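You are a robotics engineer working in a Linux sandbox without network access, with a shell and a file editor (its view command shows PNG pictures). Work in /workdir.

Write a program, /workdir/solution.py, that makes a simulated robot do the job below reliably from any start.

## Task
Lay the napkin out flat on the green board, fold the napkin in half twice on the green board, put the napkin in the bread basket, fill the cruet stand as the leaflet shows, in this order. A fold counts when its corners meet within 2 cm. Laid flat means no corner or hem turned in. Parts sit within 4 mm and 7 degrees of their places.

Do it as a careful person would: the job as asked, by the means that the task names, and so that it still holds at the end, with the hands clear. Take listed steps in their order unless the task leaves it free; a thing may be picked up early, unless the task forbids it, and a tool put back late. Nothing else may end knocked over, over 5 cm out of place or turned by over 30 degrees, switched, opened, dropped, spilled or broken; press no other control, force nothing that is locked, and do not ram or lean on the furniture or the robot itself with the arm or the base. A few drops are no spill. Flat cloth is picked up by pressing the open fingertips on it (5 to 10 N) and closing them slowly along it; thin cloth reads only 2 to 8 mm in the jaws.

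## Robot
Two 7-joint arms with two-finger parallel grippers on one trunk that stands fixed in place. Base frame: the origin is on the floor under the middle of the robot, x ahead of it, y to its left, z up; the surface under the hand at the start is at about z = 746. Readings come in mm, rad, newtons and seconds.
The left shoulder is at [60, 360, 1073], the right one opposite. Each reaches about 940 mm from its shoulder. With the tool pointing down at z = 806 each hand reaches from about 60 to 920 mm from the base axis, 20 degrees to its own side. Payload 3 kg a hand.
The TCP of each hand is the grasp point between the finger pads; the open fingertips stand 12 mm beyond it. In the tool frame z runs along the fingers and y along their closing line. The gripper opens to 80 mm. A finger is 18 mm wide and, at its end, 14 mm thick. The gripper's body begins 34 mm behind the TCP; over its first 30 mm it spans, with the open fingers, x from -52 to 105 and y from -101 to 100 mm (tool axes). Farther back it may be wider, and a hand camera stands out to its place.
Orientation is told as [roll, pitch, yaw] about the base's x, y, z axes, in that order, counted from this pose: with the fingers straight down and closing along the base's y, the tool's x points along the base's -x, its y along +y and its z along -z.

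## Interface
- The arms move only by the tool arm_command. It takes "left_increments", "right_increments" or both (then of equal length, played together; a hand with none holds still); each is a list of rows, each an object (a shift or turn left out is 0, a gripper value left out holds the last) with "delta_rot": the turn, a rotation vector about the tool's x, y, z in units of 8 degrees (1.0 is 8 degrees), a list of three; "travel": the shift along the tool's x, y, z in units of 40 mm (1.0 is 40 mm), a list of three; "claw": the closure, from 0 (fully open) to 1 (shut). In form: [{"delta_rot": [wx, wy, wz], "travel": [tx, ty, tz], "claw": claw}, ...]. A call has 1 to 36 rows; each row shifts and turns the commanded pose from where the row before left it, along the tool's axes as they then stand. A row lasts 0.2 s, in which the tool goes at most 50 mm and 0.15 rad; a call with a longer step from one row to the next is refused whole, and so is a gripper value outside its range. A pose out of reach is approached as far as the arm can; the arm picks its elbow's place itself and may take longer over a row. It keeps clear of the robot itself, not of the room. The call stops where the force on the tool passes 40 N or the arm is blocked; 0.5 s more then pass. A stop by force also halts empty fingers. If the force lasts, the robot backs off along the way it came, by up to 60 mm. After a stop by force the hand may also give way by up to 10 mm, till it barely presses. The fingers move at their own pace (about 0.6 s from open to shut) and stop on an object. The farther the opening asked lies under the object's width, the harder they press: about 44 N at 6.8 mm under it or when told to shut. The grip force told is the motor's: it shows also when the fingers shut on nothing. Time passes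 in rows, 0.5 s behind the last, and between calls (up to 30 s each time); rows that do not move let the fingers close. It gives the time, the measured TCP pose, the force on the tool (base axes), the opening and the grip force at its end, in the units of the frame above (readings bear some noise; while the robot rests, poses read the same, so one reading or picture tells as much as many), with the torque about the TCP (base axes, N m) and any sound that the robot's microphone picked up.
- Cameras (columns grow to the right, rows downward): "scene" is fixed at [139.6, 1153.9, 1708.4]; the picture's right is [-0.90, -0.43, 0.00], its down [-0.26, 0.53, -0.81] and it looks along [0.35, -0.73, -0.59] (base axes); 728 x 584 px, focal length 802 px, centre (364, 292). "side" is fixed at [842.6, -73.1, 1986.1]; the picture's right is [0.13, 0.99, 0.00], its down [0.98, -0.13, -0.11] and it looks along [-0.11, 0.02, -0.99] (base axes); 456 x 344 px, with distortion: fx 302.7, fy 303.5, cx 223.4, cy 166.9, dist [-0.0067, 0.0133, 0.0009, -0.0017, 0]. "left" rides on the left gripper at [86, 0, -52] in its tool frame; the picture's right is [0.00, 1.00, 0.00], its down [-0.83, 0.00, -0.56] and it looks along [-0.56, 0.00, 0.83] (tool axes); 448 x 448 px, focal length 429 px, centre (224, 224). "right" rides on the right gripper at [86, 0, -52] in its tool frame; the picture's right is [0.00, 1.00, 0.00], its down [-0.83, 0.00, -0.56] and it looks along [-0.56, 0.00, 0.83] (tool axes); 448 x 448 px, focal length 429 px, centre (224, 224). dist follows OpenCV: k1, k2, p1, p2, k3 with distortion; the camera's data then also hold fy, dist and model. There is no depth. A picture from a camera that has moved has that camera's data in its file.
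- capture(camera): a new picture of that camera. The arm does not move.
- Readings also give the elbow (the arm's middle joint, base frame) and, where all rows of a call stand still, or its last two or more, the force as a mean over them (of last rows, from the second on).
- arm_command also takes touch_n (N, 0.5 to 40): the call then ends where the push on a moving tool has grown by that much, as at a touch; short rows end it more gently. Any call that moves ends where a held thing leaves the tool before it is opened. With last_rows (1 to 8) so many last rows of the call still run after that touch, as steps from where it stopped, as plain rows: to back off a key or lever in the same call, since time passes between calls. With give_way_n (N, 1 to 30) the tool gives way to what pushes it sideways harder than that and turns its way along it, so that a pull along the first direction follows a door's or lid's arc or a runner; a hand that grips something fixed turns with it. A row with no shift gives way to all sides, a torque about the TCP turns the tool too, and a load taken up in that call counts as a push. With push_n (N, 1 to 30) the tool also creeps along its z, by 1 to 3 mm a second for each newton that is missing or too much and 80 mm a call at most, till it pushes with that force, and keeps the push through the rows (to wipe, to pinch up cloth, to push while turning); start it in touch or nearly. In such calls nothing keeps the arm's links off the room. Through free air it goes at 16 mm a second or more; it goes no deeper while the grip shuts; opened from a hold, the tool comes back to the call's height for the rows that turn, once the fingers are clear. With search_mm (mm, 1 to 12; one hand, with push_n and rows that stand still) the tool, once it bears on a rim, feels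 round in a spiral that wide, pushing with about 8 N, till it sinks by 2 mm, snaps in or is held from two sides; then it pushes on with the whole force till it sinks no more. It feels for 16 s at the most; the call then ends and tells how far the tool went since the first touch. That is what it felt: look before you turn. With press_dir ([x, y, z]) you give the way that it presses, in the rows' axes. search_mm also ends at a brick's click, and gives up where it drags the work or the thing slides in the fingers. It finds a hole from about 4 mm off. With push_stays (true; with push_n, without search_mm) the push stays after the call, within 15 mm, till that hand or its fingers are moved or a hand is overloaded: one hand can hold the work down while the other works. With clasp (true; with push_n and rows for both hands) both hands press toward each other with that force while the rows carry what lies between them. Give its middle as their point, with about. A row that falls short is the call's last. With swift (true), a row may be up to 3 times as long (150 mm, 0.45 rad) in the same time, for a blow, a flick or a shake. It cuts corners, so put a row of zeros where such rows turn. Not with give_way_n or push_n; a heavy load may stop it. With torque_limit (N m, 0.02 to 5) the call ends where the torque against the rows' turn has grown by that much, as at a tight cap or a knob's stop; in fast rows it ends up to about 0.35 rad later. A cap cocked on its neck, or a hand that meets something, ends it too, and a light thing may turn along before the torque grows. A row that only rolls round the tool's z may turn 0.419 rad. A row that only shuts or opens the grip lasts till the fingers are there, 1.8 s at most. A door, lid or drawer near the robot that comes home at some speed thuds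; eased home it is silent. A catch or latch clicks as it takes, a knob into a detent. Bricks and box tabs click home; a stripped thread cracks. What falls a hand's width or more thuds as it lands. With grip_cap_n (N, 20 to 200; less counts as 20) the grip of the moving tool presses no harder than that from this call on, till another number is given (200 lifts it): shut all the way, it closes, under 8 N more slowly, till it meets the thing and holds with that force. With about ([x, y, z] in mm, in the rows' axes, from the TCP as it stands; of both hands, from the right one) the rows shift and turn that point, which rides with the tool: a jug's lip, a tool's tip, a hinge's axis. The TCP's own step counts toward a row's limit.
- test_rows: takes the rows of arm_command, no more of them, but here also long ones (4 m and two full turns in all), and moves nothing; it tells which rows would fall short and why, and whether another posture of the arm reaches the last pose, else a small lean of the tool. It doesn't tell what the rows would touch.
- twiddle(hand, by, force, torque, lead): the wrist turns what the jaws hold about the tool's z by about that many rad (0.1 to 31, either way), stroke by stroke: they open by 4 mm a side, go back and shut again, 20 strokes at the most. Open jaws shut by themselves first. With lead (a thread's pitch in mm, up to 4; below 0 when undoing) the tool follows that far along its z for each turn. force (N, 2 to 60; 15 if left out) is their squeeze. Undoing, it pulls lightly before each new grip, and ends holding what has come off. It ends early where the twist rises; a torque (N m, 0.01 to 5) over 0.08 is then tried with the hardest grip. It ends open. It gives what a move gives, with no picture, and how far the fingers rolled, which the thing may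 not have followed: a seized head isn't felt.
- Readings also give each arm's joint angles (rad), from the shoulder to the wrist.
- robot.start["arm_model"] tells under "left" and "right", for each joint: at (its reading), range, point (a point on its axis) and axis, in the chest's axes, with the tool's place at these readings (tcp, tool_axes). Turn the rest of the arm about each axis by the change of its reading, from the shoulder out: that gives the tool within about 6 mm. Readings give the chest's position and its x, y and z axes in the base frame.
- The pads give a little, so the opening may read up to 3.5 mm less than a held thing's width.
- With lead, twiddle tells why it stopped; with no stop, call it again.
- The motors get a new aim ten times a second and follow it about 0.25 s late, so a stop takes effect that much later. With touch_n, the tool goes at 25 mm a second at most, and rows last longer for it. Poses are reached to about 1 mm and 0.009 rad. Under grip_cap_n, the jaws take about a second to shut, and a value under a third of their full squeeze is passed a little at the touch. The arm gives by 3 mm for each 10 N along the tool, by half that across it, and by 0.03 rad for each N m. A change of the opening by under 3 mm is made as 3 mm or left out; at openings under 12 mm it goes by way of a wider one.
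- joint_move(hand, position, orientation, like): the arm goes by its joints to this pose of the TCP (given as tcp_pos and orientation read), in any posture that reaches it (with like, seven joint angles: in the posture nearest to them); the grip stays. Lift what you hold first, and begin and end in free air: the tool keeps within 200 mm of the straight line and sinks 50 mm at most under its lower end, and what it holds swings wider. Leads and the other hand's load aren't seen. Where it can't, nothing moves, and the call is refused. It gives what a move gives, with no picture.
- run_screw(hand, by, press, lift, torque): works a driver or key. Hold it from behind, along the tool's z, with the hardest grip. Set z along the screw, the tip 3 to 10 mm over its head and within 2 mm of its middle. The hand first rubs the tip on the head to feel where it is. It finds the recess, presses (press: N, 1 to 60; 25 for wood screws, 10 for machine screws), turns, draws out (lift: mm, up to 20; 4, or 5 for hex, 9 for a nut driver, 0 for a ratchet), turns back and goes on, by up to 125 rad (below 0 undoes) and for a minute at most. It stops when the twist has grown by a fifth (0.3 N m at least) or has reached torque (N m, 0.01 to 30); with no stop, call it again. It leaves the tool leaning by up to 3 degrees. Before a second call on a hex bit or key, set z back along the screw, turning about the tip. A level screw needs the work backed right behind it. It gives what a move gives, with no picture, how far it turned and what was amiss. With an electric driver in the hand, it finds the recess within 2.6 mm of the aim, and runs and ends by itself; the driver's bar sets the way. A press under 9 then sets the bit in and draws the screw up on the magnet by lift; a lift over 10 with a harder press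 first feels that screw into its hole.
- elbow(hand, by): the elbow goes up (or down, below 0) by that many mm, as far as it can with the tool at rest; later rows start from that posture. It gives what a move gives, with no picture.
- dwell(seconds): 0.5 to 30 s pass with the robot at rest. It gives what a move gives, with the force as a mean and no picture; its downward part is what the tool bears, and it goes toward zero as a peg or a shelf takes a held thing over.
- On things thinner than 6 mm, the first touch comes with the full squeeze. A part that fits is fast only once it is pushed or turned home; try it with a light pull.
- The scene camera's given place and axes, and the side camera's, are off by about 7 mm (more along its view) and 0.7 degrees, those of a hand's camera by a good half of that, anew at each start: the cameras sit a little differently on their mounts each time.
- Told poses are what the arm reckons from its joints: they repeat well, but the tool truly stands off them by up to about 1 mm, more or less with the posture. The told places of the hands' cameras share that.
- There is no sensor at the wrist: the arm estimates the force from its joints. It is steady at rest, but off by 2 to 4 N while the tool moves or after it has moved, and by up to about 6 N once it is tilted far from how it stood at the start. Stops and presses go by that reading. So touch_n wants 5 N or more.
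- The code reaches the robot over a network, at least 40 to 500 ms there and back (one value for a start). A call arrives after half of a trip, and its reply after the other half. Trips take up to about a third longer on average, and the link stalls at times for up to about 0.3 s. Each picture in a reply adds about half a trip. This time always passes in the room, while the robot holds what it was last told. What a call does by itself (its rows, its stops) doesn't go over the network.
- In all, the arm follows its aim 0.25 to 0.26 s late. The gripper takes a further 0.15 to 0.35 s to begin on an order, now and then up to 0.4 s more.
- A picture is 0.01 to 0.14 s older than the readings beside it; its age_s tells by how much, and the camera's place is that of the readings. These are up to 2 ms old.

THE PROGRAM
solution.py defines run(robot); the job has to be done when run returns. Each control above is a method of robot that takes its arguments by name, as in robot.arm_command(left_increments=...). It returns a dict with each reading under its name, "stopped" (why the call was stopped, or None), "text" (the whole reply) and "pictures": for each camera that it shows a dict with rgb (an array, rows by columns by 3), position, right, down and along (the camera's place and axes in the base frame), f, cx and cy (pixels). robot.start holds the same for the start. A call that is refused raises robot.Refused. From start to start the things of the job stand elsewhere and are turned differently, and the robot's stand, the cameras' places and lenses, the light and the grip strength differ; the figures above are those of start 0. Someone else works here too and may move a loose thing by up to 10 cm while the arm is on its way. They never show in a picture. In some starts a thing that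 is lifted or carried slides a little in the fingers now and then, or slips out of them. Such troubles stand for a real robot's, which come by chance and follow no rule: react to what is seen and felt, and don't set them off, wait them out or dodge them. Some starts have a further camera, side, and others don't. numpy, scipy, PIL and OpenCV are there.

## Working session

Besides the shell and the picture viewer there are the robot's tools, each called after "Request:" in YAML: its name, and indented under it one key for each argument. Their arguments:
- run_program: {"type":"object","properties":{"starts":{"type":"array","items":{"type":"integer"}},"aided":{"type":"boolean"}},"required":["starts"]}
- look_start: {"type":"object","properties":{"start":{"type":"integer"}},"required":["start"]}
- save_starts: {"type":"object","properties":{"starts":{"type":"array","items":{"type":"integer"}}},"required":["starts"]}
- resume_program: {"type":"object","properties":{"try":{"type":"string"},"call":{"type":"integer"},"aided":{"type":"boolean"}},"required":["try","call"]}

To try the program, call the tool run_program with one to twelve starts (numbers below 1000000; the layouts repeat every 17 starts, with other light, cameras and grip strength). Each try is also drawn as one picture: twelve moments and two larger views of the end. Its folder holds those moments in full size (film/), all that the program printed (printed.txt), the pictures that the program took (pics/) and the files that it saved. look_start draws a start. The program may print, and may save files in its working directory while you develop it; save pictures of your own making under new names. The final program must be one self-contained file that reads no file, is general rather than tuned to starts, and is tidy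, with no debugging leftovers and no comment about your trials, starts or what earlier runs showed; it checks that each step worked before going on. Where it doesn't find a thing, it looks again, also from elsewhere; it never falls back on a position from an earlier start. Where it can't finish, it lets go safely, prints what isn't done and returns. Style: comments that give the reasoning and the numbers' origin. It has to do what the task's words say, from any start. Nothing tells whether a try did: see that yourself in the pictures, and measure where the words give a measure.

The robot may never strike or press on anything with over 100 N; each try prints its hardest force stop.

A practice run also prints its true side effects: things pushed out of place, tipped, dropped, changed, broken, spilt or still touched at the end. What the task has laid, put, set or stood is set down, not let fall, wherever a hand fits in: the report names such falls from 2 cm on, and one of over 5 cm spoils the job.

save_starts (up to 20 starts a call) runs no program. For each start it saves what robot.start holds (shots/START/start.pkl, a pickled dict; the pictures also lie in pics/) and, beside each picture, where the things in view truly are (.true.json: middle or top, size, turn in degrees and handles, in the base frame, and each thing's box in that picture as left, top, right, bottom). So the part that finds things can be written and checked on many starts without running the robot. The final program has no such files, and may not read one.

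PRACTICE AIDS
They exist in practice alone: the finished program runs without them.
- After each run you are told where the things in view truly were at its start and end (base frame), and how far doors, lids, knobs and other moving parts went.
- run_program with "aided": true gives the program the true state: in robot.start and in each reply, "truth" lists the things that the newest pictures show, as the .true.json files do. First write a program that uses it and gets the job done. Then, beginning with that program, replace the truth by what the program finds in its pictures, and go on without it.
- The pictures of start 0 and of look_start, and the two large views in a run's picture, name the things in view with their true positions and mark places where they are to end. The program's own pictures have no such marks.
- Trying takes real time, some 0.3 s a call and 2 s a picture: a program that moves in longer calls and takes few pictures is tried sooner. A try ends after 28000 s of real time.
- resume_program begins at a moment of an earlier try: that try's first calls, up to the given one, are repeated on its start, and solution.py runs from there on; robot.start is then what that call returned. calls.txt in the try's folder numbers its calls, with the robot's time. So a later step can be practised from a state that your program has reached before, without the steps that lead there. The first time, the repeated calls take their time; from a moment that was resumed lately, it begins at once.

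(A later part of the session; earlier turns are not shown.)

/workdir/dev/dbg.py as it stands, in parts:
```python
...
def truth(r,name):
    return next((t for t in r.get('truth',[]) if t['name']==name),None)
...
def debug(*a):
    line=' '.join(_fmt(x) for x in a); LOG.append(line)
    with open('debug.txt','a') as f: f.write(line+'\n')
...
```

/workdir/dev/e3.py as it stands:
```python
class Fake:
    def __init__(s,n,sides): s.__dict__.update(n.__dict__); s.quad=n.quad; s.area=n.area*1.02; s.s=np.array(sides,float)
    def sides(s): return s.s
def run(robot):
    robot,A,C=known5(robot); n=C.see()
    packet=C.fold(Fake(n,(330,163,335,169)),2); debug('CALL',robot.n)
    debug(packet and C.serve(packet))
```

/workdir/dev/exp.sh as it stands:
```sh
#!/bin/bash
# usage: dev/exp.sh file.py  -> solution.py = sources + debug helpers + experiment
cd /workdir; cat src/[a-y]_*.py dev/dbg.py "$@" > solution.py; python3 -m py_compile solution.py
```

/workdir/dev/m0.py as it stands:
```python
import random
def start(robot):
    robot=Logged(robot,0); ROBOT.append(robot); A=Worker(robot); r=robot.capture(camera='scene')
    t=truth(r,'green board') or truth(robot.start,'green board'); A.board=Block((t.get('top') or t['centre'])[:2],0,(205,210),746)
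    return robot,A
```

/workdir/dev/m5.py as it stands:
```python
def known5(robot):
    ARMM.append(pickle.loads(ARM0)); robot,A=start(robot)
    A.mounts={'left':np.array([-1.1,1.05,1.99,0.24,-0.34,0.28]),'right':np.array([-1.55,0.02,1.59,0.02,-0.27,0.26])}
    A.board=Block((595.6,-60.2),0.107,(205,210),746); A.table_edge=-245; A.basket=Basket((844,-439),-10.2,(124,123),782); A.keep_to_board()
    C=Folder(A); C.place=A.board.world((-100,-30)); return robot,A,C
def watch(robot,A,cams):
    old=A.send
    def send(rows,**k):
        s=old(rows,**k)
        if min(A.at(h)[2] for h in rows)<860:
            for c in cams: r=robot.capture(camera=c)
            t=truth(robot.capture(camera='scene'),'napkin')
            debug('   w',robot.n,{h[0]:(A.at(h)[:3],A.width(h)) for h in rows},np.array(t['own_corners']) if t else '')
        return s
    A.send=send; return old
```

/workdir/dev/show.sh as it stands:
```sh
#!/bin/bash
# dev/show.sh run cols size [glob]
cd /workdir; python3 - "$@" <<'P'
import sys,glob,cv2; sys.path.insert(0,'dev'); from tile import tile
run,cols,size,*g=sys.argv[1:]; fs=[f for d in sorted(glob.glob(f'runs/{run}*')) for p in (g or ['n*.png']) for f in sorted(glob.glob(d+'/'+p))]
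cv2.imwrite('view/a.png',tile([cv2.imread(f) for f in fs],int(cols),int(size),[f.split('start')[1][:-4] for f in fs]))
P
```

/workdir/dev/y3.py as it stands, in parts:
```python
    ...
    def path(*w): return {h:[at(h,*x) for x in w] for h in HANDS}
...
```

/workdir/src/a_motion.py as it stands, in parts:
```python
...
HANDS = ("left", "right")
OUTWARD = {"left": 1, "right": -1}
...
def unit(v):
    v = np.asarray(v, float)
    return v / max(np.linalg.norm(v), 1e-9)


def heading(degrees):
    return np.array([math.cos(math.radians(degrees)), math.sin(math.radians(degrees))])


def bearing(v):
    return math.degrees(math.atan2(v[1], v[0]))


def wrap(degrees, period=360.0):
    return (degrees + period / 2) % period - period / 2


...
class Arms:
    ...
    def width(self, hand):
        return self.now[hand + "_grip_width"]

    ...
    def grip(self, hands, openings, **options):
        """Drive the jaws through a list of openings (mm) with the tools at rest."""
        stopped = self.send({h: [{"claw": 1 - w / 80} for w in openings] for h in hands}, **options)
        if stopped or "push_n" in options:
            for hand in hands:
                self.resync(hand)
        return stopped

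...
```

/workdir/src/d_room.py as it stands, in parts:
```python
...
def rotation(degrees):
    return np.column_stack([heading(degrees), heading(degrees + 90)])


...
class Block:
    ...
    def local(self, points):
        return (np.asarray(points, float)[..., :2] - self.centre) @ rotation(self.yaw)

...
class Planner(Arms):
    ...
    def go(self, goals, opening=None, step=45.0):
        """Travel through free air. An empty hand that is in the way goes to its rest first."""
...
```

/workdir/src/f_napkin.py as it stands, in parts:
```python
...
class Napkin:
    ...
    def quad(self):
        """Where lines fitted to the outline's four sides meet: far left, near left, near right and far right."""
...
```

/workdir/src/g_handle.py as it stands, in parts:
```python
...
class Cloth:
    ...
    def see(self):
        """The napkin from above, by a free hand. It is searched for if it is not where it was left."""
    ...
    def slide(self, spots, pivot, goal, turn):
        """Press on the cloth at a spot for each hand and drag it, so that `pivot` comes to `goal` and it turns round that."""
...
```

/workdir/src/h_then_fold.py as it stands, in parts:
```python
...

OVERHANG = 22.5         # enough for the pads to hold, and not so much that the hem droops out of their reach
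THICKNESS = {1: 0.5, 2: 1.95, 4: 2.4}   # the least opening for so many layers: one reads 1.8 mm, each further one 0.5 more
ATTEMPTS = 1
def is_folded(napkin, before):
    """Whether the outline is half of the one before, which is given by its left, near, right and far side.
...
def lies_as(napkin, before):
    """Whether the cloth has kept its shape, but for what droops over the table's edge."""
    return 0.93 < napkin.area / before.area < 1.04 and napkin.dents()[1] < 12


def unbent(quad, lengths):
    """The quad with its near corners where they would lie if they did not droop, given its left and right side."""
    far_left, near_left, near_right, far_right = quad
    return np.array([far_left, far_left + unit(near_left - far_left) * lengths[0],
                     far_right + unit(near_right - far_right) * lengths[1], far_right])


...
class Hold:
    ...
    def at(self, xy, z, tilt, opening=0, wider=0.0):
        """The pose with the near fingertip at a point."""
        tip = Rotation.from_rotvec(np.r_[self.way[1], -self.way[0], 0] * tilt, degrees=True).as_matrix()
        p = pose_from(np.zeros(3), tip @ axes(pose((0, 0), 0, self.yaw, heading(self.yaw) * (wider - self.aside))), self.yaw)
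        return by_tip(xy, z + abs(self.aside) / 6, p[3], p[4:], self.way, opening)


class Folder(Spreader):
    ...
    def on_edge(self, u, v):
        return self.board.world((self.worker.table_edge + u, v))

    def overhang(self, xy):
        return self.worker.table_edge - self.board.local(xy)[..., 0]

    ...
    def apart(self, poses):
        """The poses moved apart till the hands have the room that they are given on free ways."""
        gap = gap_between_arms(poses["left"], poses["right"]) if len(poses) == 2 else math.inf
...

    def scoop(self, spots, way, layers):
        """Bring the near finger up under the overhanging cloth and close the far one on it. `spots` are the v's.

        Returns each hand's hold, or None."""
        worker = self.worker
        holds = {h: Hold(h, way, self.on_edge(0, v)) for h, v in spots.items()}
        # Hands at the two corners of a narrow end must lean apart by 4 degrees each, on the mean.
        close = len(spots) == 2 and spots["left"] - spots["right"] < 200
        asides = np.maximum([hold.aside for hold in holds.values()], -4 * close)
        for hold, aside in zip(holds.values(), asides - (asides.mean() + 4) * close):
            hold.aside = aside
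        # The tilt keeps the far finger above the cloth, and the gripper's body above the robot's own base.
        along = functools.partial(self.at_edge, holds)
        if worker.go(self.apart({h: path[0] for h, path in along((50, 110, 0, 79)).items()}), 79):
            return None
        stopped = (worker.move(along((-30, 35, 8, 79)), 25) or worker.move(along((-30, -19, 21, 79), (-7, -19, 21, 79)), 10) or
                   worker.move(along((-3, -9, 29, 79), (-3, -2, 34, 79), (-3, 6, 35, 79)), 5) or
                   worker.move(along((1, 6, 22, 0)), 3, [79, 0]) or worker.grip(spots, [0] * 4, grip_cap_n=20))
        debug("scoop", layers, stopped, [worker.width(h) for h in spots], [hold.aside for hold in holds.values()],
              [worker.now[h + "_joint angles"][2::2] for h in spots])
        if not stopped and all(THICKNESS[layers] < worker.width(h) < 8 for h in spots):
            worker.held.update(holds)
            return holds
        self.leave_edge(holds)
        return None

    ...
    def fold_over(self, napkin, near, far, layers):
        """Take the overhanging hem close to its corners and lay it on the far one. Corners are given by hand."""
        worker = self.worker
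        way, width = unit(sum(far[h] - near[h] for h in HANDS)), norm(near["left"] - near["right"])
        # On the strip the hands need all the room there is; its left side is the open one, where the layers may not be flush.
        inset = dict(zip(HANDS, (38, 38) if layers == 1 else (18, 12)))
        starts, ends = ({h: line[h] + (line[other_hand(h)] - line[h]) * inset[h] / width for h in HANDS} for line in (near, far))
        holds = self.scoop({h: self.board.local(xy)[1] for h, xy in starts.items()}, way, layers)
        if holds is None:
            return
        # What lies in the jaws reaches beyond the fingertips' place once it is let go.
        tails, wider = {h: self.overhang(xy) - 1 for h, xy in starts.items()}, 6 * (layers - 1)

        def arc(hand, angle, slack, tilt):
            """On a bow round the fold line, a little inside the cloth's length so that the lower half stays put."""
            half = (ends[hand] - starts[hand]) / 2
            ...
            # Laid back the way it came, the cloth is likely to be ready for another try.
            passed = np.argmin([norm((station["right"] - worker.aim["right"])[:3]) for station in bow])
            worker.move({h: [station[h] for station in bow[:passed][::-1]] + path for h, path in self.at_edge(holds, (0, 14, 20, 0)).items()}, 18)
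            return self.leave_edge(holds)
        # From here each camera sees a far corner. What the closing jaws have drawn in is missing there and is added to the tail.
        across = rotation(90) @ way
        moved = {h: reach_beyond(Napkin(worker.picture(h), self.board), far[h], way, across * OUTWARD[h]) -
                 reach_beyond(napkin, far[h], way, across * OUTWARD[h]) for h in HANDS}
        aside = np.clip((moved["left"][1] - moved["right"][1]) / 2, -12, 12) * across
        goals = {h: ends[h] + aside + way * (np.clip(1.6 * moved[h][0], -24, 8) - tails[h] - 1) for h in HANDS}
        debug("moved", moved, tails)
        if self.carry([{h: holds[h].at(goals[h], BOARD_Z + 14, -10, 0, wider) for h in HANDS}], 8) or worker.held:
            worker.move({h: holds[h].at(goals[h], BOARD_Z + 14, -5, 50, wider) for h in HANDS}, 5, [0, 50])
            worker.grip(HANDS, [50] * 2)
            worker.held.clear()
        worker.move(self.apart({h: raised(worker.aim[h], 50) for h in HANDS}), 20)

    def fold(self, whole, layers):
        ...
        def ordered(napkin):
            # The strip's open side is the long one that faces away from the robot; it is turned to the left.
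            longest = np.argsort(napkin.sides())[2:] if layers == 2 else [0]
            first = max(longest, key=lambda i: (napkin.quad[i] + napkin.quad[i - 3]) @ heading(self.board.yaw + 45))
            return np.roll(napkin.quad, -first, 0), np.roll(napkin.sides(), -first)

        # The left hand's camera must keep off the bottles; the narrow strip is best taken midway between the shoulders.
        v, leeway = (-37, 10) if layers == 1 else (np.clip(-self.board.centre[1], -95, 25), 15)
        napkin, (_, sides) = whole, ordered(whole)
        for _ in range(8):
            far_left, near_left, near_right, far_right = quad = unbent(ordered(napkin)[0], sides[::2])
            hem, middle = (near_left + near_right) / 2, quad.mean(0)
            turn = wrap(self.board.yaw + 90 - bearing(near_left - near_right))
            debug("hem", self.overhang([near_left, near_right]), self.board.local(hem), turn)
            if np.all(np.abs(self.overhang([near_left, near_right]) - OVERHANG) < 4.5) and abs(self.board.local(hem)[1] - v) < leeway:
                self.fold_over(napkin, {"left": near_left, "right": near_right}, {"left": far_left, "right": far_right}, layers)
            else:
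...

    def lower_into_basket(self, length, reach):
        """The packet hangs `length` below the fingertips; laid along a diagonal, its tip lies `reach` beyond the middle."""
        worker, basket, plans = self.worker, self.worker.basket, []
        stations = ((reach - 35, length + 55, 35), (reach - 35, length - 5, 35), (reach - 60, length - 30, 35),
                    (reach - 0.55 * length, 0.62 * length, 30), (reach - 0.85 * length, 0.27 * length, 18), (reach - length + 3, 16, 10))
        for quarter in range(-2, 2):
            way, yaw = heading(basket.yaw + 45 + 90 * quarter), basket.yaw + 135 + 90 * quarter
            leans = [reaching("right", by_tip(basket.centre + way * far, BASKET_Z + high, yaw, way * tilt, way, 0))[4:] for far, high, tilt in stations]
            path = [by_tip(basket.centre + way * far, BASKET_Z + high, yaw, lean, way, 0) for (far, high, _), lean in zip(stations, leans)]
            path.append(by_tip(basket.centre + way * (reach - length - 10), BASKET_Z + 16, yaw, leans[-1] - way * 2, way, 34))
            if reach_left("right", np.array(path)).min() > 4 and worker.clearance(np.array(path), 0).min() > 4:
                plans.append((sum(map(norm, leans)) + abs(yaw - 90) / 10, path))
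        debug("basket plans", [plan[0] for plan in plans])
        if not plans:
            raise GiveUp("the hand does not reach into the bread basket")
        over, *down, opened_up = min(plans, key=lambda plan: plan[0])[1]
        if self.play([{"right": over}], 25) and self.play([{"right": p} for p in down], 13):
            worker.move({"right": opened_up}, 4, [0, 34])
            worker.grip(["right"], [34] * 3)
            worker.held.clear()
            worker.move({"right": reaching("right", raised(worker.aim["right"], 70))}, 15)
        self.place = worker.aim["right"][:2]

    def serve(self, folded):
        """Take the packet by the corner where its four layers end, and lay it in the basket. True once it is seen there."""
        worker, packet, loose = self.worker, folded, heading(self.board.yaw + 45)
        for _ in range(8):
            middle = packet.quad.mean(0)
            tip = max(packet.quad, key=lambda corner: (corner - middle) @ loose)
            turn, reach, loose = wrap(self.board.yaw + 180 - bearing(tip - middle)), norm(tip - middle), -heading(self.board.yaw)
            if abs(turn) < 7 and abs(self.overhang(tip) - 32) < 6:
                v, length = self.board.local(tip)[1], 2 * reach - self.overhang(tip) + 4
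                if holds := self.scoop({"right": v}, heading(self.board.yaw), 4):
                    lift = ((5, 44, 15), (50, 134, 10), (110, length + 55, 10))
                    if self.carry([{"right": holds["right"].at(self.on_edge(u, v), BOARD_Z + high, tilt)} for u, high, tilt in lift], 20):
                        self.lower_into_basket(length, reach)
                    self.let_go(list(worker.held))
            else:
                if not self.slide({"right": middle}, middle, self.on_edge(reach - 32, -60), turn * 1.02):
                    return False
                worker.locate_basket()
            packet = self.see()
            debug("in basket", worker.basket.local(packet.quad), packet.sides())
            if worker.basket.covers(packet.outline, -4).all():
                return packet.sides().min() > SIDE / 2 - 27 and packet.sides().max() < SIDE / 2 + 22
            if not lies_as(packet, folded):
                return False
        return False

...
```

View /workdir/view/a.png

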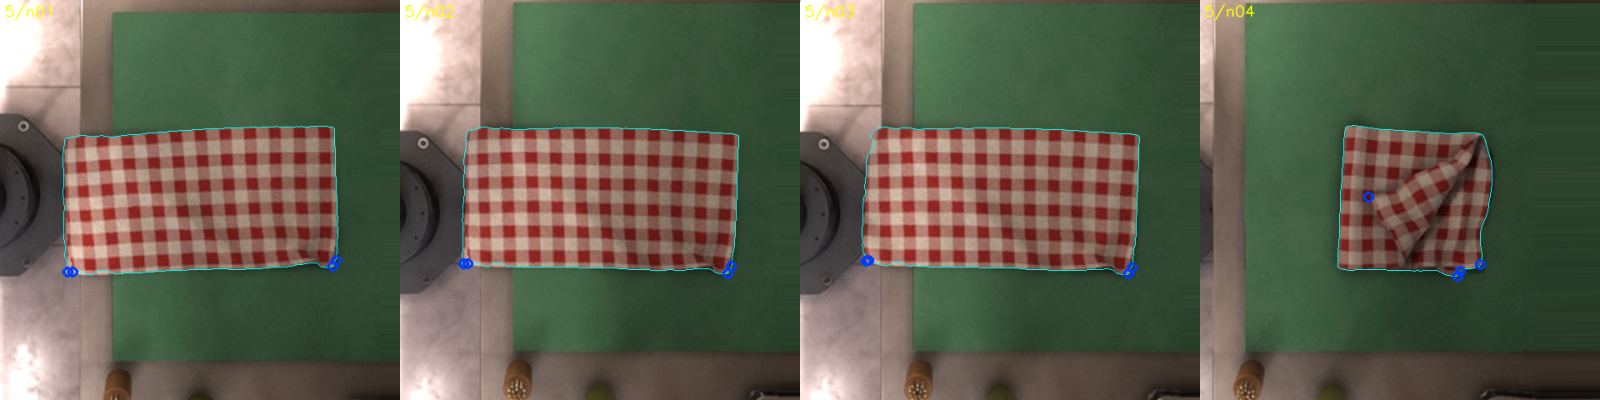

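```bash
cd /workdir; python3 - <<'P'
s=open('src/h_then_fold.py').read()
a=s.index("        # The tilt keeps the far finger above the cloth"); b=s.index('        debug("scoop"')
s=s[:a]+'''        along = functools.partial(self.at_edge, holds)
        if worker.go(self.apart({h: path[0] for h, path in along((50, 110, 0, 79)).items()}), 79):
            return None
        # The hem droops by up to 18 mm. The tilt keeps the far finger above the cloth; close to the robot
        # there is less room for it, since the gripper's body must stay above the robot's own base.
        low, tilt = (-25, 29) if self.on_edge(0, 0)[0] > 290 else (-19, 21)
        stopped = (worker.move(along((-32, 35, 12, 79)), 25) or worker.move(along((-32, low, tilt, 79), (-7, low, tilt, 79)), 10) or
                   worker.move(along((-3, -9, 29, 79), (-3, 6, 29, 79)), 5) or
                   worker.move(along((1, 6, 22, 0)), 3, [79, 0]) or worker.grip(spots, [0] * 4, grip_cap_n=20))
'''+s[b:]
s=s.replace("THICKNESS = {1: 0.5, 2: 1.95, 4: 2.4}","THICKNESS = {1: 0.5, 2: 2.55, 4: 3.4}")
open('src/h_then_fold.py','w').write(s)
P
cat >> dev/m5.py <<'P'
def stepwise(robot,A,C,cams=()):
    old=A.move
    def move(paths,step=45.,opening=None,**k):
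        if (min(np.atleast_2d(p)[-1][2] for p in paths.values())>800 and not A.held) or 'push_n' in k: return old(paths,step,opening,**k)
        P={h:np.vstack([A.aim[h],p]) for h,p in paths.items()}; m=len(P['right'])-1
        for t in ([m] if np.ndim(opening) or not A.held else range(1,m+1)):
            s=old(paths,step,opening,**k) if np.ndim(opening) or not A.held else old({h:p[t] for h,p in P.items()},step,opening,**k)
            if A.held and A.at('right')[2]<830:
                for c in cams: robot.capture(camera=c)
            tr=truth(robot.capture(camera='scene'),'napkin')
            debug(' w',robot.n,A.at('left')[:3],[A.width(h) for h in HANDS],np.array(tr['own_corners']) if tr else '')
            if s: break
        return s
    A.move=move
P
sed -i 's/n=C.see()$/n=C.see(); stepwise(robot,A,C,HANDS)/; s/debug(packet and C.serve(packet))/debug(bool(packet))/' dev/e3.py; dev/exp.sh dev/arm0.py dev/m0.py dev/m5.py dev/e3.py
```

```text
(no output)
```

Request:
resume_program:
  try: "086_start5"
  call: 185
  aided: true

```text
start 5: the program ran to its end; ended at 669 s after 120 calls; force stops 0; side effects: none; picture: runs/089_start5/film.png
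truly, at the start (base frame, mm): napkin middle [533.0, -399.0, 755.0], its own corners [[599.0, -341.0, 741.0], [636.0, -435.0, 742.0], [475.0, -535.0, 741.0], [452.0, -281.0, 742.0]], 38% lying open; green board top [595.0, -60.0, 746.0], turned 90.0 degrees; bread basket top [843.0, -439.0, 745.0], turned -100.0 degrees; cruet stand middle [727.0, 287.0, 796.0], turned -85.0 degrees; oil cruet middle [497.0, 211.0, 810.0], turned 88.0 degrees; chilli oil bottle middle [605.0, 260.0, 789.0], turned 158.0 degrees; vinegar cruet middle [721.0, 442.0, 810.0], turned -142.0 degrees; salt shaker middle [466.0, 275.0, 773.0], turned 173.0 degrees; toothpick holder middle [398.0, 177.0, 771.0], turned -162.0 degrees; pepper shaker middle [563.0, 457.0, 773.0], turned -13.0 degrees; bread basket middle [843.0, -439.0, 760.0], turned -100.0 degrees
truly, at the end (base frame, mm): napkin middle [487.0, -26.0, 745.0], its own corners [[342.0, 45.0, 713.0], [648.0, 53.0, 751.0], [644.0, 61.0, 752.0], [341.0, 34.0, 718.0]], 49% lying open; green board top [595.0, -60.0, 746.0], turned 90.0 degrees; bread basket top [843.0, -439.0, 745.0], turned -100.0 degrees; cruet stand middle [727.0, 287.0, 796.0], turned -85.0 degrees; oil cruet middle [497.0, 211.0, 810.0], turned 88.0 degrees; chilli oil bottle middle [605.0, 260.0, 789.0], turned 158.0 degrees; vinegar cruet middle [721.0, 442.0, 810.0], turned -142.0 degrees; salt shaker middle [466.0, 275.0, 773.0], turned 173.0 degrees; toothpick holder middle [398.0, 177.0, 771.0], turned -162.0 degrees; pepper shaker middle [563.0, 457.0, 773.0], turned -13.0 degrees
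```

```bash
cd /workdir; cut -c1-200 runs/089*/debug.txt; ls runs/089*/pics/*.png | grep -v scene | tr '\n' ' ' | sed 's/runs.089_start5.pics.//g'
```

```text
  snap 1 0.49 [[336 46 731] [658 27.0 751] [654 34 752] [343 45 737]] 762
hem [17.0 27.8] [-267 24.5] 3.8
slide [494 -44] [492 -33] 3.8 [left right]
 w 8 [412 -41 764] [0.00 0.00] [[336 46 731] [658 27.0 751] [654 34 752] [343 45 737]]
  snap 2 0.49 [[329 47 730] [652 49 751] [648 57 752] [336 46 736]] 762
folded? [162 161] [-4.1 0.23] [4.8 2.66 4.6 6.2] 1.95
hem [23.7 21.9] [-268 24.7] -0.61
 w 18 [354 29.5 795] [79 80] [[329 47 730] [652 49 751] [648 57 752] [336 46 736]]
 w 20 [372 29.3 745] [79 79] [[330 45 734] [652 49 751] [648 57 752] [335 45 738]]
 w 22 [376 28.9 777] [79 79] [[336 40 766] [652 49 751] [648 57 752] [338 38 766]]
 w 24 [346 29.0 757] [14.0 14.2] [[337 39 767] [651 47 751] [647 55 751] [339 39 765]]
scoop 2 None [2.30 3.9] [-4.0 -4.0] [[-0.04 -1.85 1.03] [0.14 -2.21 1.18]]
 w 27 [375 29.4 775] [70 70] [[338 34 774] [648 44 751] [643 52 751] [339 32 775]]
  snap 3 0.48 [[333 44 711] [648 44 751] [643 52 751] [335 40 717]] 761
folded? [164 144] [-3.2 0.20] [5.5 17.1 3.0 4.5] 2.57
hem [27.7 31] [-274 25.6] 1.21
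slide [487 -34] [492 -31] 1.21 [left right]
unwind left [360 500 1090 0.00 0.00 0.00] [-0.43 -0.71 -0.00 2.67 0.00 1.18 -0.43] [0.20 0.30 0.30 0.17 0.00 -0.11]
 w 40 [405 -34 764] [0.00 0.00] [[333 44 711] [648 44 751] [643 52 751] [335 40 717]]
  snap 4 0.48 [[330 44 717] [650 49 751] [645 57 751] [332 39 722]] 761
folded? [165 154] [-2.07 -0.83] [5.9 11.7 7.2 3.9] 3.9
hem [25.2 26.1] [-271 24.7] 0.28
 w 50 [355 31 796] [79 80] [[330 44 717] [650 49 751] [645 57 751] [332 39 722]]
 w 52 [372 31 746] [79 80] [[344 45 715] [650 49 751] [645 57 751] [342 38 723]]
 w 54 [376 31 776] [79 80] [[349 45 739] [650 49 751] [645 57 751] [347 35 751]]
 w 56 [347 29.1 758] [10.1 11.4] [[325 42 720] [650 49 751] [645 57 751] [346 23.0 757]]
scoop 2 None [2.00 3.4] [-4.0 -4.0] [[-0.76 -0.42 -0.05] [0.11 -2.26 1.24]]
 w 59 [376 31 775] [70 70] [[330 43 712] [647 44 751] [643 52 752] [345 20.0 758]]
  snap 5 0.47 [[339 46 708] [647 44 751] [643 52 752] [343 31 725]] 760
folded? [166 139] [-1.08 0.26] [6.6 19.4 2.77 3.4] 4.0
hem [28.1 35] [-277 26.8] 2.49
slide [485 -33] [492 -27.8] 2.49 [left right]
 w 69 [402 -34 764] [0.00 0.00] [[339 46 708] [647 44 751] [643 52 752] [343 31 725]]
  snap 6 0.49 [[332 44 716] [649 55 751] [645 63 751] [340 31 731]] 761
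folded? [171 150] [-1.25 -0.85] [5.7 17.3 3.6 3.5] 3.6
hem [25.2 23.5] [-269 24.5] -0.59
 w 79 [354 32 795] [79 80] [[332 44 716] [649 55 751] [645 63 751] [340 31 731]]
 w 81 [371 32 745] [79 80] [[343 45 714] [649 55 751] [645 63 751] [342 31 730]]
 w 83 [375 32 776] [79 80] [[350 45 741] [649 55 751] [645 63 751] [343 31 760]]
 w 85 [345 29.7 758] [15.9 15.0] [[348 46 736] [649 55 751] [645 62 751] [341 31 757]]
scoop 2 None [2.50 3.1] [-4.0 -4.0] [[-0.96 -1.07 0.59] [0.24 -2.24 1.15]]
 w 88 [376 32 774] [70 70] [[342 44 711] [646 55 751] [641 63 752] [335 27.0 766]]
  snap 7 0.49 [[344 47 711] [646 55 751] [641 63 752] [343 36 715]] 760
folded? [163 144] [-1.07 -1.02] [5.4 17.3 2.30 3.2] 3.7
hem [29.6 28.2] [-274 25.7] -0.51
slide [488 -28.4] [492 -31] -0.51 [left right]
unwind left [360 500 1090 0.00 0.00 0.00] [-0.43 -0.71 -0.00 2.67 0.00 1.18 -0.43] [0.10 0.00 0.40 0.11 0.00 -0.11]
 w 101 [406 -31 763] [0.00 0.00] [[345 47 711] [646 55 751] [641 63 751] [343 36 715]]
  snap 8 0.49 [[342 45 713] [648 53 751] [644 61 752] [341 34 718]] 760
folded? [170 147] [-0.36 -1.31] [5.7 22.3 2.54 3.4] 5.0
hem [26.6 25.4] [-271 24.7] -0.42
 w 111 [355 33 795] [79 80] [[342 45 713] [648 53 751] [644 61 752] [341 34 718]]
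  !! 112 row 1 (left hand): the arm was blocked (arm near the other arm) [] sw [-7 -4]
 w 113 [355 33 795] [79 80] [[342 45 713] [648 53 751] [644 61 752] [341 34 718]]
scoop 2 stopped in row 1 (left hand): the arm was blocked (arm near the other arm); the commanded pose is now the measured one [79 80] [-4.0 -4.0] [[-0.36 -0.47 -0.24] [-0.24 0.21 -1.00]]
 w 115 [374 32 775] [71 71] [[342 45 713] [648 53 751] [644 61 752] [341 34 718]]
  snap 9 0.49 [[342 45 713] [648 53 751] [644 61 752] [341 34 718]] 760
folded? [169 146] [-0.34 -0.74] [5.6 22.8 2.65 3.7] 4.5
CALL 120
False
228_right.png 232_right.png 243_right.png 261_right.png 276_right.png 294_right.png 305_right.png 323_right.png 338_right.png 350_right.png 
```

```bash
cd /workdir; python3 - <<'P'
s=open('src/h_then_fold.py').read()
s=s.replace("OVERHANG = 22.5 ","OVERHANG = 19.0 ")
s=s.replace("THICKNESS = {1: 0.5, 2: 2.55, 4: 3.4}   # the least opening for so many layers: one reads 1.8 mm, each further one 0.5 more\n","")
s=s.replace("THICKNESS[layers] <","0.5 <").replace("def scoop(self, spots, way, layers)","def scoop(self, spots, way)").replace('debug("scoop", layers,','debug("scoop",')
s=s.replace("starts.items()}, way, layers)","starts.items()}, way)").replace("heading(self.board.yaw), 4)","heading(self.board.yaw))")
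a=s.index("        napkin, (_, sides) = whole, ordered(whole)"); b=s.index("    def lower_into_basket")
s=s[:a]+'''        napkin, (_, sides), failed = whole, ordered(whole), False
        for _ in range(14):
            far_left, near_left, near_right, far_right = quad = unbent(ordered(napkin)[0], sides[::2])
            hem, middle = (near_left + near_right) / 2, quad.mean(0)
            turn = wrap(self.board.yaw + 90 - bearing(near_left - near_right))
            debug("hem", self.overhang([near_left, near_right]), self.board.local(hem), turn)
            if not failed and np.abs(self.overhang([near_left, near_right]) - OVERHANG).max() < 4 and abs(self.board.local(hem)[1] - v) < leeway:
                self.fold_over(napkin, {"left": near_left, "right": near_right}, {"left": far_left, "right": far_right}, layers)
                failed = True
            else:
                if layers == 1:
                    spots = {h: hem + rotation(self.board.yaw - turn) @ (95, 115 * OUTWARD[h]) for h in HANDS}
                    spots["left"] -= heading(self.board.yaw + 90) * max(0.0, self.board.local(spots["left"])[1] - 88)
                else:
                    spots = {h: middle + unit(middle - hem) * far for h, far in zip(HANDS, (-82, 125))}
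                # A hem that has been let fall hangs straight down; drawn back onto the table, it straightens.
                goal, failed = self.on_edge(15 if failed else -OVERHANG - 2, v), False
                if not self.slide(spots, middle, goal + rotation(turn) @ (middle - hem), turn):
                    return None
            napkin = self.see()
            if is_folded(napkin, sides):
                return napkin
            if not lies_as(napkin, whole):
                return None
        return None

'''+s[b:]
open('src/h_then_fold.py','w').write(s)
P
sed -i 's/(330,163,335,169)/(337,163,332,169)/' dev/e3.py; dev/exp.sh dev/arm0.py dev/m0.py dev/m5.py dev/e3.py
```

```text
(no output)
```

Request:
resume_program:
  try: "086_start5"
  call: 185
  aided: true

```text
start 5: the program ran to its end; ended at 669 s after 141 calls; force stops 0; side effects: none; picture: runs/090_start5/film.png
truly, at the start (base frame, mm): napkin middle [533.0, -399.0, 755.0], its own corners [[599.0, -341.0, 741.0], [636.0, -435.0, 742.0], [475.0, -535.0, 741.0], [452.0, -281.0, 742.0]], 38% lying open; green board top [595.0, -60.0, 746.0], turned 90.0 degrees; bread basket top [843.0, -439.0, 745.0], turned -100.0 degrees; cruet stand middle [727.0, 287.0, 796.0], turned -85.0 degrees; oil cruet middle [497.0, 211.0, 810.0], turned 88.0 degrees; chilli oil bottle middle [605.0, 260.0, 789.0], turned 158.0 degrees; vinegar cruet middle [721.0, 442.0, 810.0], turned -142.0 degrees; salt shaker middle [466.0, 275.0, 773.0], turned 173.0 degrees; toothpick holder middle [398.0, 177.0, 771.0], turned -162.0 degrees; pepper shaker middle [563.0, 457.0, 773.0], turned -13.0 degrees; bread basket middle [843.0, -439.0, 760.0], turned -100.0 degrees
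truly, at the end (base frame, mm): napkin middle [585.0, -50.0, 749.0], its own corners [[669.0, 25.0, 753.0], [653.0, 28.0, 749.0], [649.0, 35.0, 749.0], [673.0, 22.0, 753.0]], 27% lying open; green board top [595.0, -60.0, 746.0], turned 90.0 degrees; bread basket top [843.0, -439.0, 745.0], turned -100.0 degrees; cruet stand middle [727.0, 287.0, 796.0], turned -85.0 degrees; oil cruet middle [497.0, 211.0, 810.0], turned 88.0 degrees; chilli oil bottle middle [605.0, 260.0, 789.0], turned 158.0 degrees; vinegar cruet middle [721.0, 442.0, 810.0], turned -142.0 degrees; salt shaker middle [466.0, 275.0, 773.0], turned 173.0 degrees; toothpick holder middle [398.0, 177.0, 771.0], turned -162.0 degrees; pepper shaker middle [563.0, 457.0, 773.0], turned -13.0 degrees
```

```bash
cd /workdir; cut -c1-200 runs/090*/debug.txt; cp runs/090*/n*.png runs/090*/pics/; dev/show.sh 090 5 320 'pics/*_left.png' 'n*.png'
```

```text
  snap 1 0.49 [[336 46 731] [658 27.0 751] [654 34 752] [343 45 737]] 762
hem [24.2 24.3] [-269 24.5] 0.05
slide [493 -44] [497 -43] 0.05 [left right]
 w 8 [411 -41 764] [0.00 0.00] [[336 46 731] [658 27.0 751] [654 34 752] [343 45 737]]
  snap 2 0.50 [[336 45 734] [660 29.0 751] [657 36 752] [344 44 739]] 762
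folded? [162 163] [-3.9 0.97] [5.0 2.84 4.6 5.9] 1.76
hem [21.9 20.6] [-266 24.0] -0.45
 w 18 [354 28.4 794] [79 80] [[336 45 734] [660 29.0 751] [657 36 752] [344 44 739]]
 w 20 [372 27.2 745] [79 79] [[336 45 734] [660 29.0 751] [657 36 752] [344 44 739]]
 w 22 [376 27.4 776] [79 79] [[340 41 761] [660 29.0 751] [657 36 752] [343 39 761]]
 w 24 [346 28.2 758] [14.0 15.0] [[342 40 759] [660 29.0 751] [656 36 752] [344 40 757]]
scoop None [2.20 13.7] [-4.0 -4.0] [[-0.09 -1.93 1.06] [-0.63 -0.08 -0.46]]
 w 27 [375 26.6 775] [70 70] [[347 41 759] [660 29.0 751] [657 36 752] [348 40 758]]
  snap 3 0.50 [[334 43 734] [660 29.0 751] [657 36 752] [339 42 737]] 762
folded? [161 166] [-2.89 -0.14] [4.9 2.52 8.1 5.0] 2.32
hem [21.9 20.1] [-266 22.6] -0.65
slide [497 -44] [533 -43] -0.65 [left right]
unwind left [360 500 1090 0.00 0.00 0.00] [-0.43 -0.71 -0.00 2.67 0.00 1.18 -0.43] [-0.10 -0.50 0.00 0.11 0.12 -0.23]
 w 40 [413 -41 764] [0.00 0.00] [[334 43 734] [660 29.0 751] [656 36 752] [339 42 737]]
  snap 4 0.51 [[370 46 743] [696 28.0 751] [692 35 752] [376 45 745]] 762
folded? [163 169] [-1.80 -0.13] [5.3 2.32 2.38 5.8] 1.65
hem [-14.3 -14.4] [-231 25.4] -0.01
slide [532 -43] [497 -44] -0.01 [left right]
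 w 49 [450 -39 764] [0.00 0.00] [[370 46 743] [696 28.0 751] [692 35 752] [376 45 745]]
  snap 5 0.50 [[336 46 737] [662 27.0 751] [658 34 752] [342 44 740]] 762
folded? [162 165] [-2.62 0.36] [5.1 0.94 7.0 5.9] 1.52
hem [20.1 20.1] [-265 23.5] -0.01
 w 59 [355 27.7 796] [79 80] [[336 46 737] [662 27.0 751] [658 34 752] [342 44 740]]
 w 61 [372 28.5 745] [79 80] [[336 46 737] [662 27.0 751] [658 34 752] [342 44 739]]
 w 63 [376 28.1 776] [79 80] [[341 42 760] [662 27.0 751] [658 34 752] [343 41 759]]
 w 65 [347 28.8 758] [14.4 14.0] [[343 42 756] [662 27.0 751] [658 34 752] [344 41 755]]
scoop None [2.20 13.7] [-4.0 -4.0] [[-0.18 -1.93 1.09] [-0.58 0.00 -0.53]]
 w 68 [376 27.3 775] [70 70] [[347 42 759] [662 27.0 751] [658 34 752] [348 40 760]]
  snap 6 0.50 [[336 44 736] [662 27.0 751] [658 34 752] [339 42 738]] 762
folded? [163 166] [-2.85 1.40] [4.8 2.04 7.0 5.6] 2.95
hem [20.8 20.0] [-265 23.2] -0.28
slide [497 -45] [533 -43] -0.28 [left right]
unwind left [360 500 1090 0.00 0.00 0.00] [-0.43 -0.71 -0.00 2.67 0.00 1.18 -0.44] [-0.50 -0.10 0.10 -0.11 0.06 -0.00]
 w 80 [414 -41 764] [0.00 0.00] [[336 44 736] [662 27.0 751] [658 34 752] [339 42 738]]
  snap 7 0.51 [[369 47 743] [697 27.0 751] [693 34 752] [374 44 745]] 762
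folded? [165 170] [-2.12 -0.11] [5.1 2.74 1.81 5.2] 1.31
hem [-15.1 -14.3] [-230 25.8] 0.28
slide [532 -43] [497 -43] 0.28 [left right]
 w 91 [451 -39 763] [0.00 0.00] [[369 47 743] [697 27.0 751] [693 35 752] [374 44 745]]
  snap 8 0.51 [[335 46 735] [663 28.0 751] [659 36 752] [339 44 738]] 762
folded? [165 166] [-3.2 0.11] [5.2 2.19 6.1 4.7] 2.08
hem [19.5 19.4] [-264 23.8] -0.03
 w 100 [354 27.6 795] [79 80] [[335 46 735] [663 28.0 751] [659 36 752] [339 44 738]]
 w 102 [371 28.1 745] [79 80] [[335 46 734] [663 28.0 751] [659 36 752] [339 43 737]]
 w 104 [375 27.7 776] [79 80] [[340 42 760] [663 28.0 751] [659 36 752] [342 40 760]]
 w 106 [346 28.6 758] [2.90 4.5] [[345 41 759] [659 27.0 751] [655 34 753] [346 40 759]]
scoop None [2.20 2.30] [-4.0 -4.0] [[-0.19 -1.93 1.09] [-0.69 -0.17 -0.37]]
 w 111 [363 27.2 805] [2.20 2.30] [[363 40 806] [658 27.0 751] [654 34 752] [363 39 806]]
 w 113 [389 26.4 849] [2.20 2.30] [[389 39 849] [657 27.0 751] [653 34 752] [390 38 849]]
 w 115 [436 24.8 886] [2.20 2.30] [[436 37 887] [657 27.0 751] [653 35 752] [437 37 886]]
 w 117 [494 24.7 902] [2.20 2.30] [[494 37 902] [657 27.0 751] [653 35 752] [495 37 901]]
 w 119 [549 22.4 888] [2.20 2.30] [[549 35 887] [657 27.0 751] [653 35 752] [550 34 886]]
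 w 121 [594 21.1 856] [2.20 2.30] [[594 34 856] [657 27.0 751] [653 35 752] [595 33 855]]
 w 125 [624 19.9 823] [2.20 2.30] [[625 32 823] [657 27.0 751] [653 35 752] [625 32 822]]
moved {left:[1.50 -8.3] right:[-4.0 3.00]} {left:18.5 right:18.4}
 w 131 [652 12.9 772] [2.30 2.30] [[652 26.0 771] [651 28.0 746] [647 34 747] [652 25.0 771]]
 w 135 [676 11.2 770] [50 50] [[669 25.0 753] [653 28.0 749] [649 35 749] [673 22.0 753]]
  snap 9 0.27 [[669 25.0 753] [653 28.0 749] [649 35 749] [673 22.0 753]] 763
folded? [2.50 5.0] [1.68 2.12] [5.5 1.21 2.24 4.1] 2.73
CALL 141
True
```

View /workdir/view/a.png

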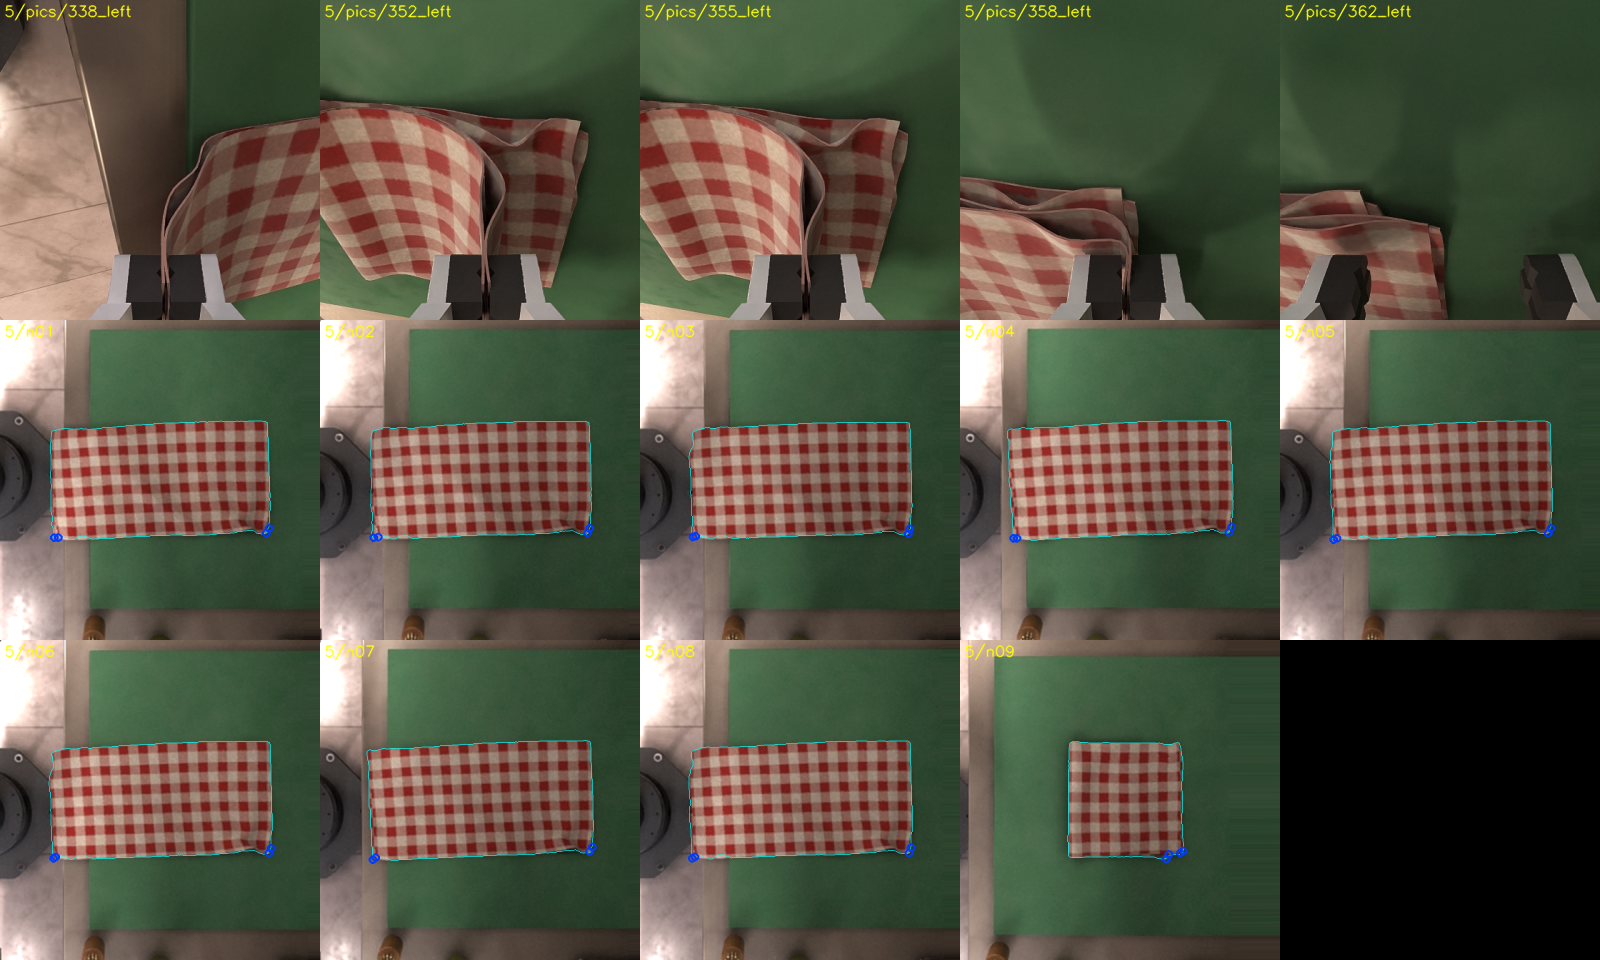

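```bash
cd /workdir; python3 - <<'P'
s=open('src/h_then_fold.py').read()
s=s.replace("0.5 < worker.width(h) < 8 for h in spots","0.5 < worker.width(h) < 17 for h in spots")
s=s.replace("np.clip(1.6 * moved[h][0], -24, 8) - tails[h] - 1)","np.clip(1.5 * moved[h][0], -24, 6) - tails[h] - (4, 14)[layers - 1])")
s=s.replace("np.clip((moved[\"left\"][1] - moved[\"right\"][1]) / 2, -12, 12)","np.clip((moved[\"left\"][1] - moved[\"right\"][1]) / 3, -8, 8)")
s=s.replace('        debug("moved", moved, tails)\n','        debug("moved", moved, tails, far)\n        debug("  true", truly())\n')
open('src/h_then_fold.py','w').write(s)
P
cat >> dev/dbg.py <<'P'
def truly():
    t=truth(ROBOT[0].capture(camera='scene'),'napkin'); return np.array(t['own_corners']) if t else None
P
cat > dev/e4.py <<'P'
def run(robot):
    robot,A,C=known5(robot); n=C.see(); stepwise(robot,A,C,['right'])
    debug(C.serve(n))
P
dev/exp.sh dev/arm0.py dev/m0.py dev/m5.py dev/e4.py; tail -2 runs/090*/calls.txt
```

```text
325 668.7 s elbow
326 668.9 s capture
```

Request:
resume_program:
  try: "090_start5"
  call: 326
  aided: true

```text
start 5: the program ran to its end; ended at 770 s after 68 calls; force stops 0; side effects: none; picture: runs/091_start5/film.png
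truly, at the start (base frame, mm): napkin middle [533.0, -399.0, 755.0], its own corners [[599.0, -341.0, 741.0], [636.0, -435.0, 742.0], [475.0, -535.0, 741.0], [452.0, -281.0, 742.0]], 38% lying open; green board top [595.0, -60.0, 746.0], turned 90.0 degrees; bread basket top [843.0, -439.0, 745.0], turned -100.0 degrees; cruet stand middle [727.0, 287.0, 796.0], turned -85.0 degrees; oil cruet middle [497.0, 211.0, 810.0], turned 88.0 degrees; chilli oil bottle middle [605.0, 260.0, 789.0], turned 158.0 degrees; vinegar cruet middle [721.0, 442.0, 810.0], turned -142.0 degrees; salt shaker middle [466.0, 275.0, 773.0], turned 173.0 degrees; toothpick holder middle [398.0, 177.0, 771.0], turned -162.0 degrees; pepper shaker middle [563.0, 457.0, 773.0], turned -13.0 degrees; bread basket middle [843.0, -439.0, 760.0], turned -100.0 degrees
truly, at the end (base frame, mm): napkin middle [834.0, -450.0, 748.0], its own corners [[745.0, -512.0, 759.0], [758.0, -522.0, 746.0], [758.0, -525.0, 747.0], [744.0, -508.0, 758.0]], 26% lying open; green board top [595.0, -60.0, 746.0], turned 90.0 degrees; bread basket top [843.0, -439.0, 745.0], turned -100.0 degrees; cruet stand middle [727.0, 287.0, 796.0], turned -85.0 degrees; oil cruet middle [497.0, 211.0, 810.0], turned 88.0 degrees; chilli oil bottle middle [605.0, 260.0, 789.0], turned 158.0 degrees; vinegar cruet middle [721.0, 442.0, 810.0], turned -142.0 degrees; salt shaker middle [466.0, 275.0, 773.0], turned 173.0 degrees; toothpick holder middle [398.0, 177.0, 771.0], turned -162.0 degrees; pepper shaker middle [563.0, 457.0, 773.0], turned -13.0 degrees
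```

```bash
cd /workdir; cut -c1-200 runs/091*/debug.txt; dev/show.sh 091 5 320 'pics/*_right.png' 'n*.png'
```

```text
  snap 1 0.27 [[669 25.0 753] [653 28.0 749] [649 35 749] [673 22.0 753]] 763
slide [589 -53] [439 -120] 138 [right]
 w 7 [360 500 1090] [50 80] [[669 25.0 754] [653 28.0 749] [649 35 749] [673 22.0 753]]
basket [844 -439] -10.1 [124 123]
  snap 2 0.27 [[330 -124 742] [341 -137 742] [339 -144 743] [330 -119 741]] 763
in basket [[-328 269] [-475 362] [-564 220] [-421 123]] [174 167 173 173]
slide [447 -122] [438 -120] -1.07 [right]
 w 20 [359 500 1090] [50 80] [[330 -124 742] [341 -137 742] [339 -144 743] [330 -119 741]]
basket [844 -440] -10.0 [124 124]
  snap 3 0.27 [[322 -121 741] [332 -135 738] [330 -141 738] [322 -116 740]] 764
in basket [[-338 265] [-481 362] [-573 222] [-432 122]] [173 167 173 171]
 w 32 [359 500 1090] [50 80] [[322 -121 741] [332 -135 738] [330 -141 738] [322 -116 740]]
 w 34 [359 500 1090] [50 80] [[322 -121 741] [332 -135 738] [330 -141 738] [322 -116 740]]
 w 36 [359 500 1090] [50 80] [[330 -120 775] [339 -136 760] [335 -143 761] [331 -115 774]]
 w 38 [359 500 1090] [50 11.7] [[343 -119 776] [341 -138 756] [340 -143 760] [337 -114 771]]
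scoop None [3.1] [0.00] [[-0.30 -2.17 1.26]]
 w 42 [358 500 1090] [50 3.1] [[348 -119 820] [351 -138 804] [351 -140 807] [347 -116 817]]
 w 44 [359 500 1090] [50 3.1] [[395 -119 910] [397 -137 894] [397 -140 898] [395 -115 908]]
 w 46 [359 500 1090] [50 3.1] [[456 -119 1041] [458 -137 1025] [457 -140 1029] [455 -115 1038]]
basket plans [169 166]
 w 48 [358 500 1090] [50 3.1] [[898 -397 1036] [917 -408 1021] [917 -411 1025] [897 -394 1033]]
 w 50 [359 500 1090] [50 3.1] [[898 -400 975] [917 -411 960] [916 -414 964] [897 -397 972]]
 w 52 [359 500 1090] [50 3.1] [[878 -413 950] [896 -424 935] [896 -427 939] [876 -410 947]]
 w 54 [359 500 1090] [50 3.1] [[834 -445 901] [852 -456 886] [852 -459 889] [833 -442 898]]
 w 57 [359 500 1090] [50 3.1] [[788 -477 830] [803 -491 814] [804 -493 818] [786 -474 827]]
 w 60 [359 500 1090] [50 3.1] [[768 -492 790] [781 -507 773] [782 -509 777] [766 -489 787]]
 w 63 [359 500 1090] [50 34] [[762 -501 786] [767 -517 766] [767 -520 768] [758 -495 783]]
  snap 4 0.26 [[745 -512 759] [758 -522 746] [758 -525 747] [744 -508 758]] 763
in basket [[73 80] [-101 67] [-89 -100] [85 -84]] [174 168 174 164]
True
```

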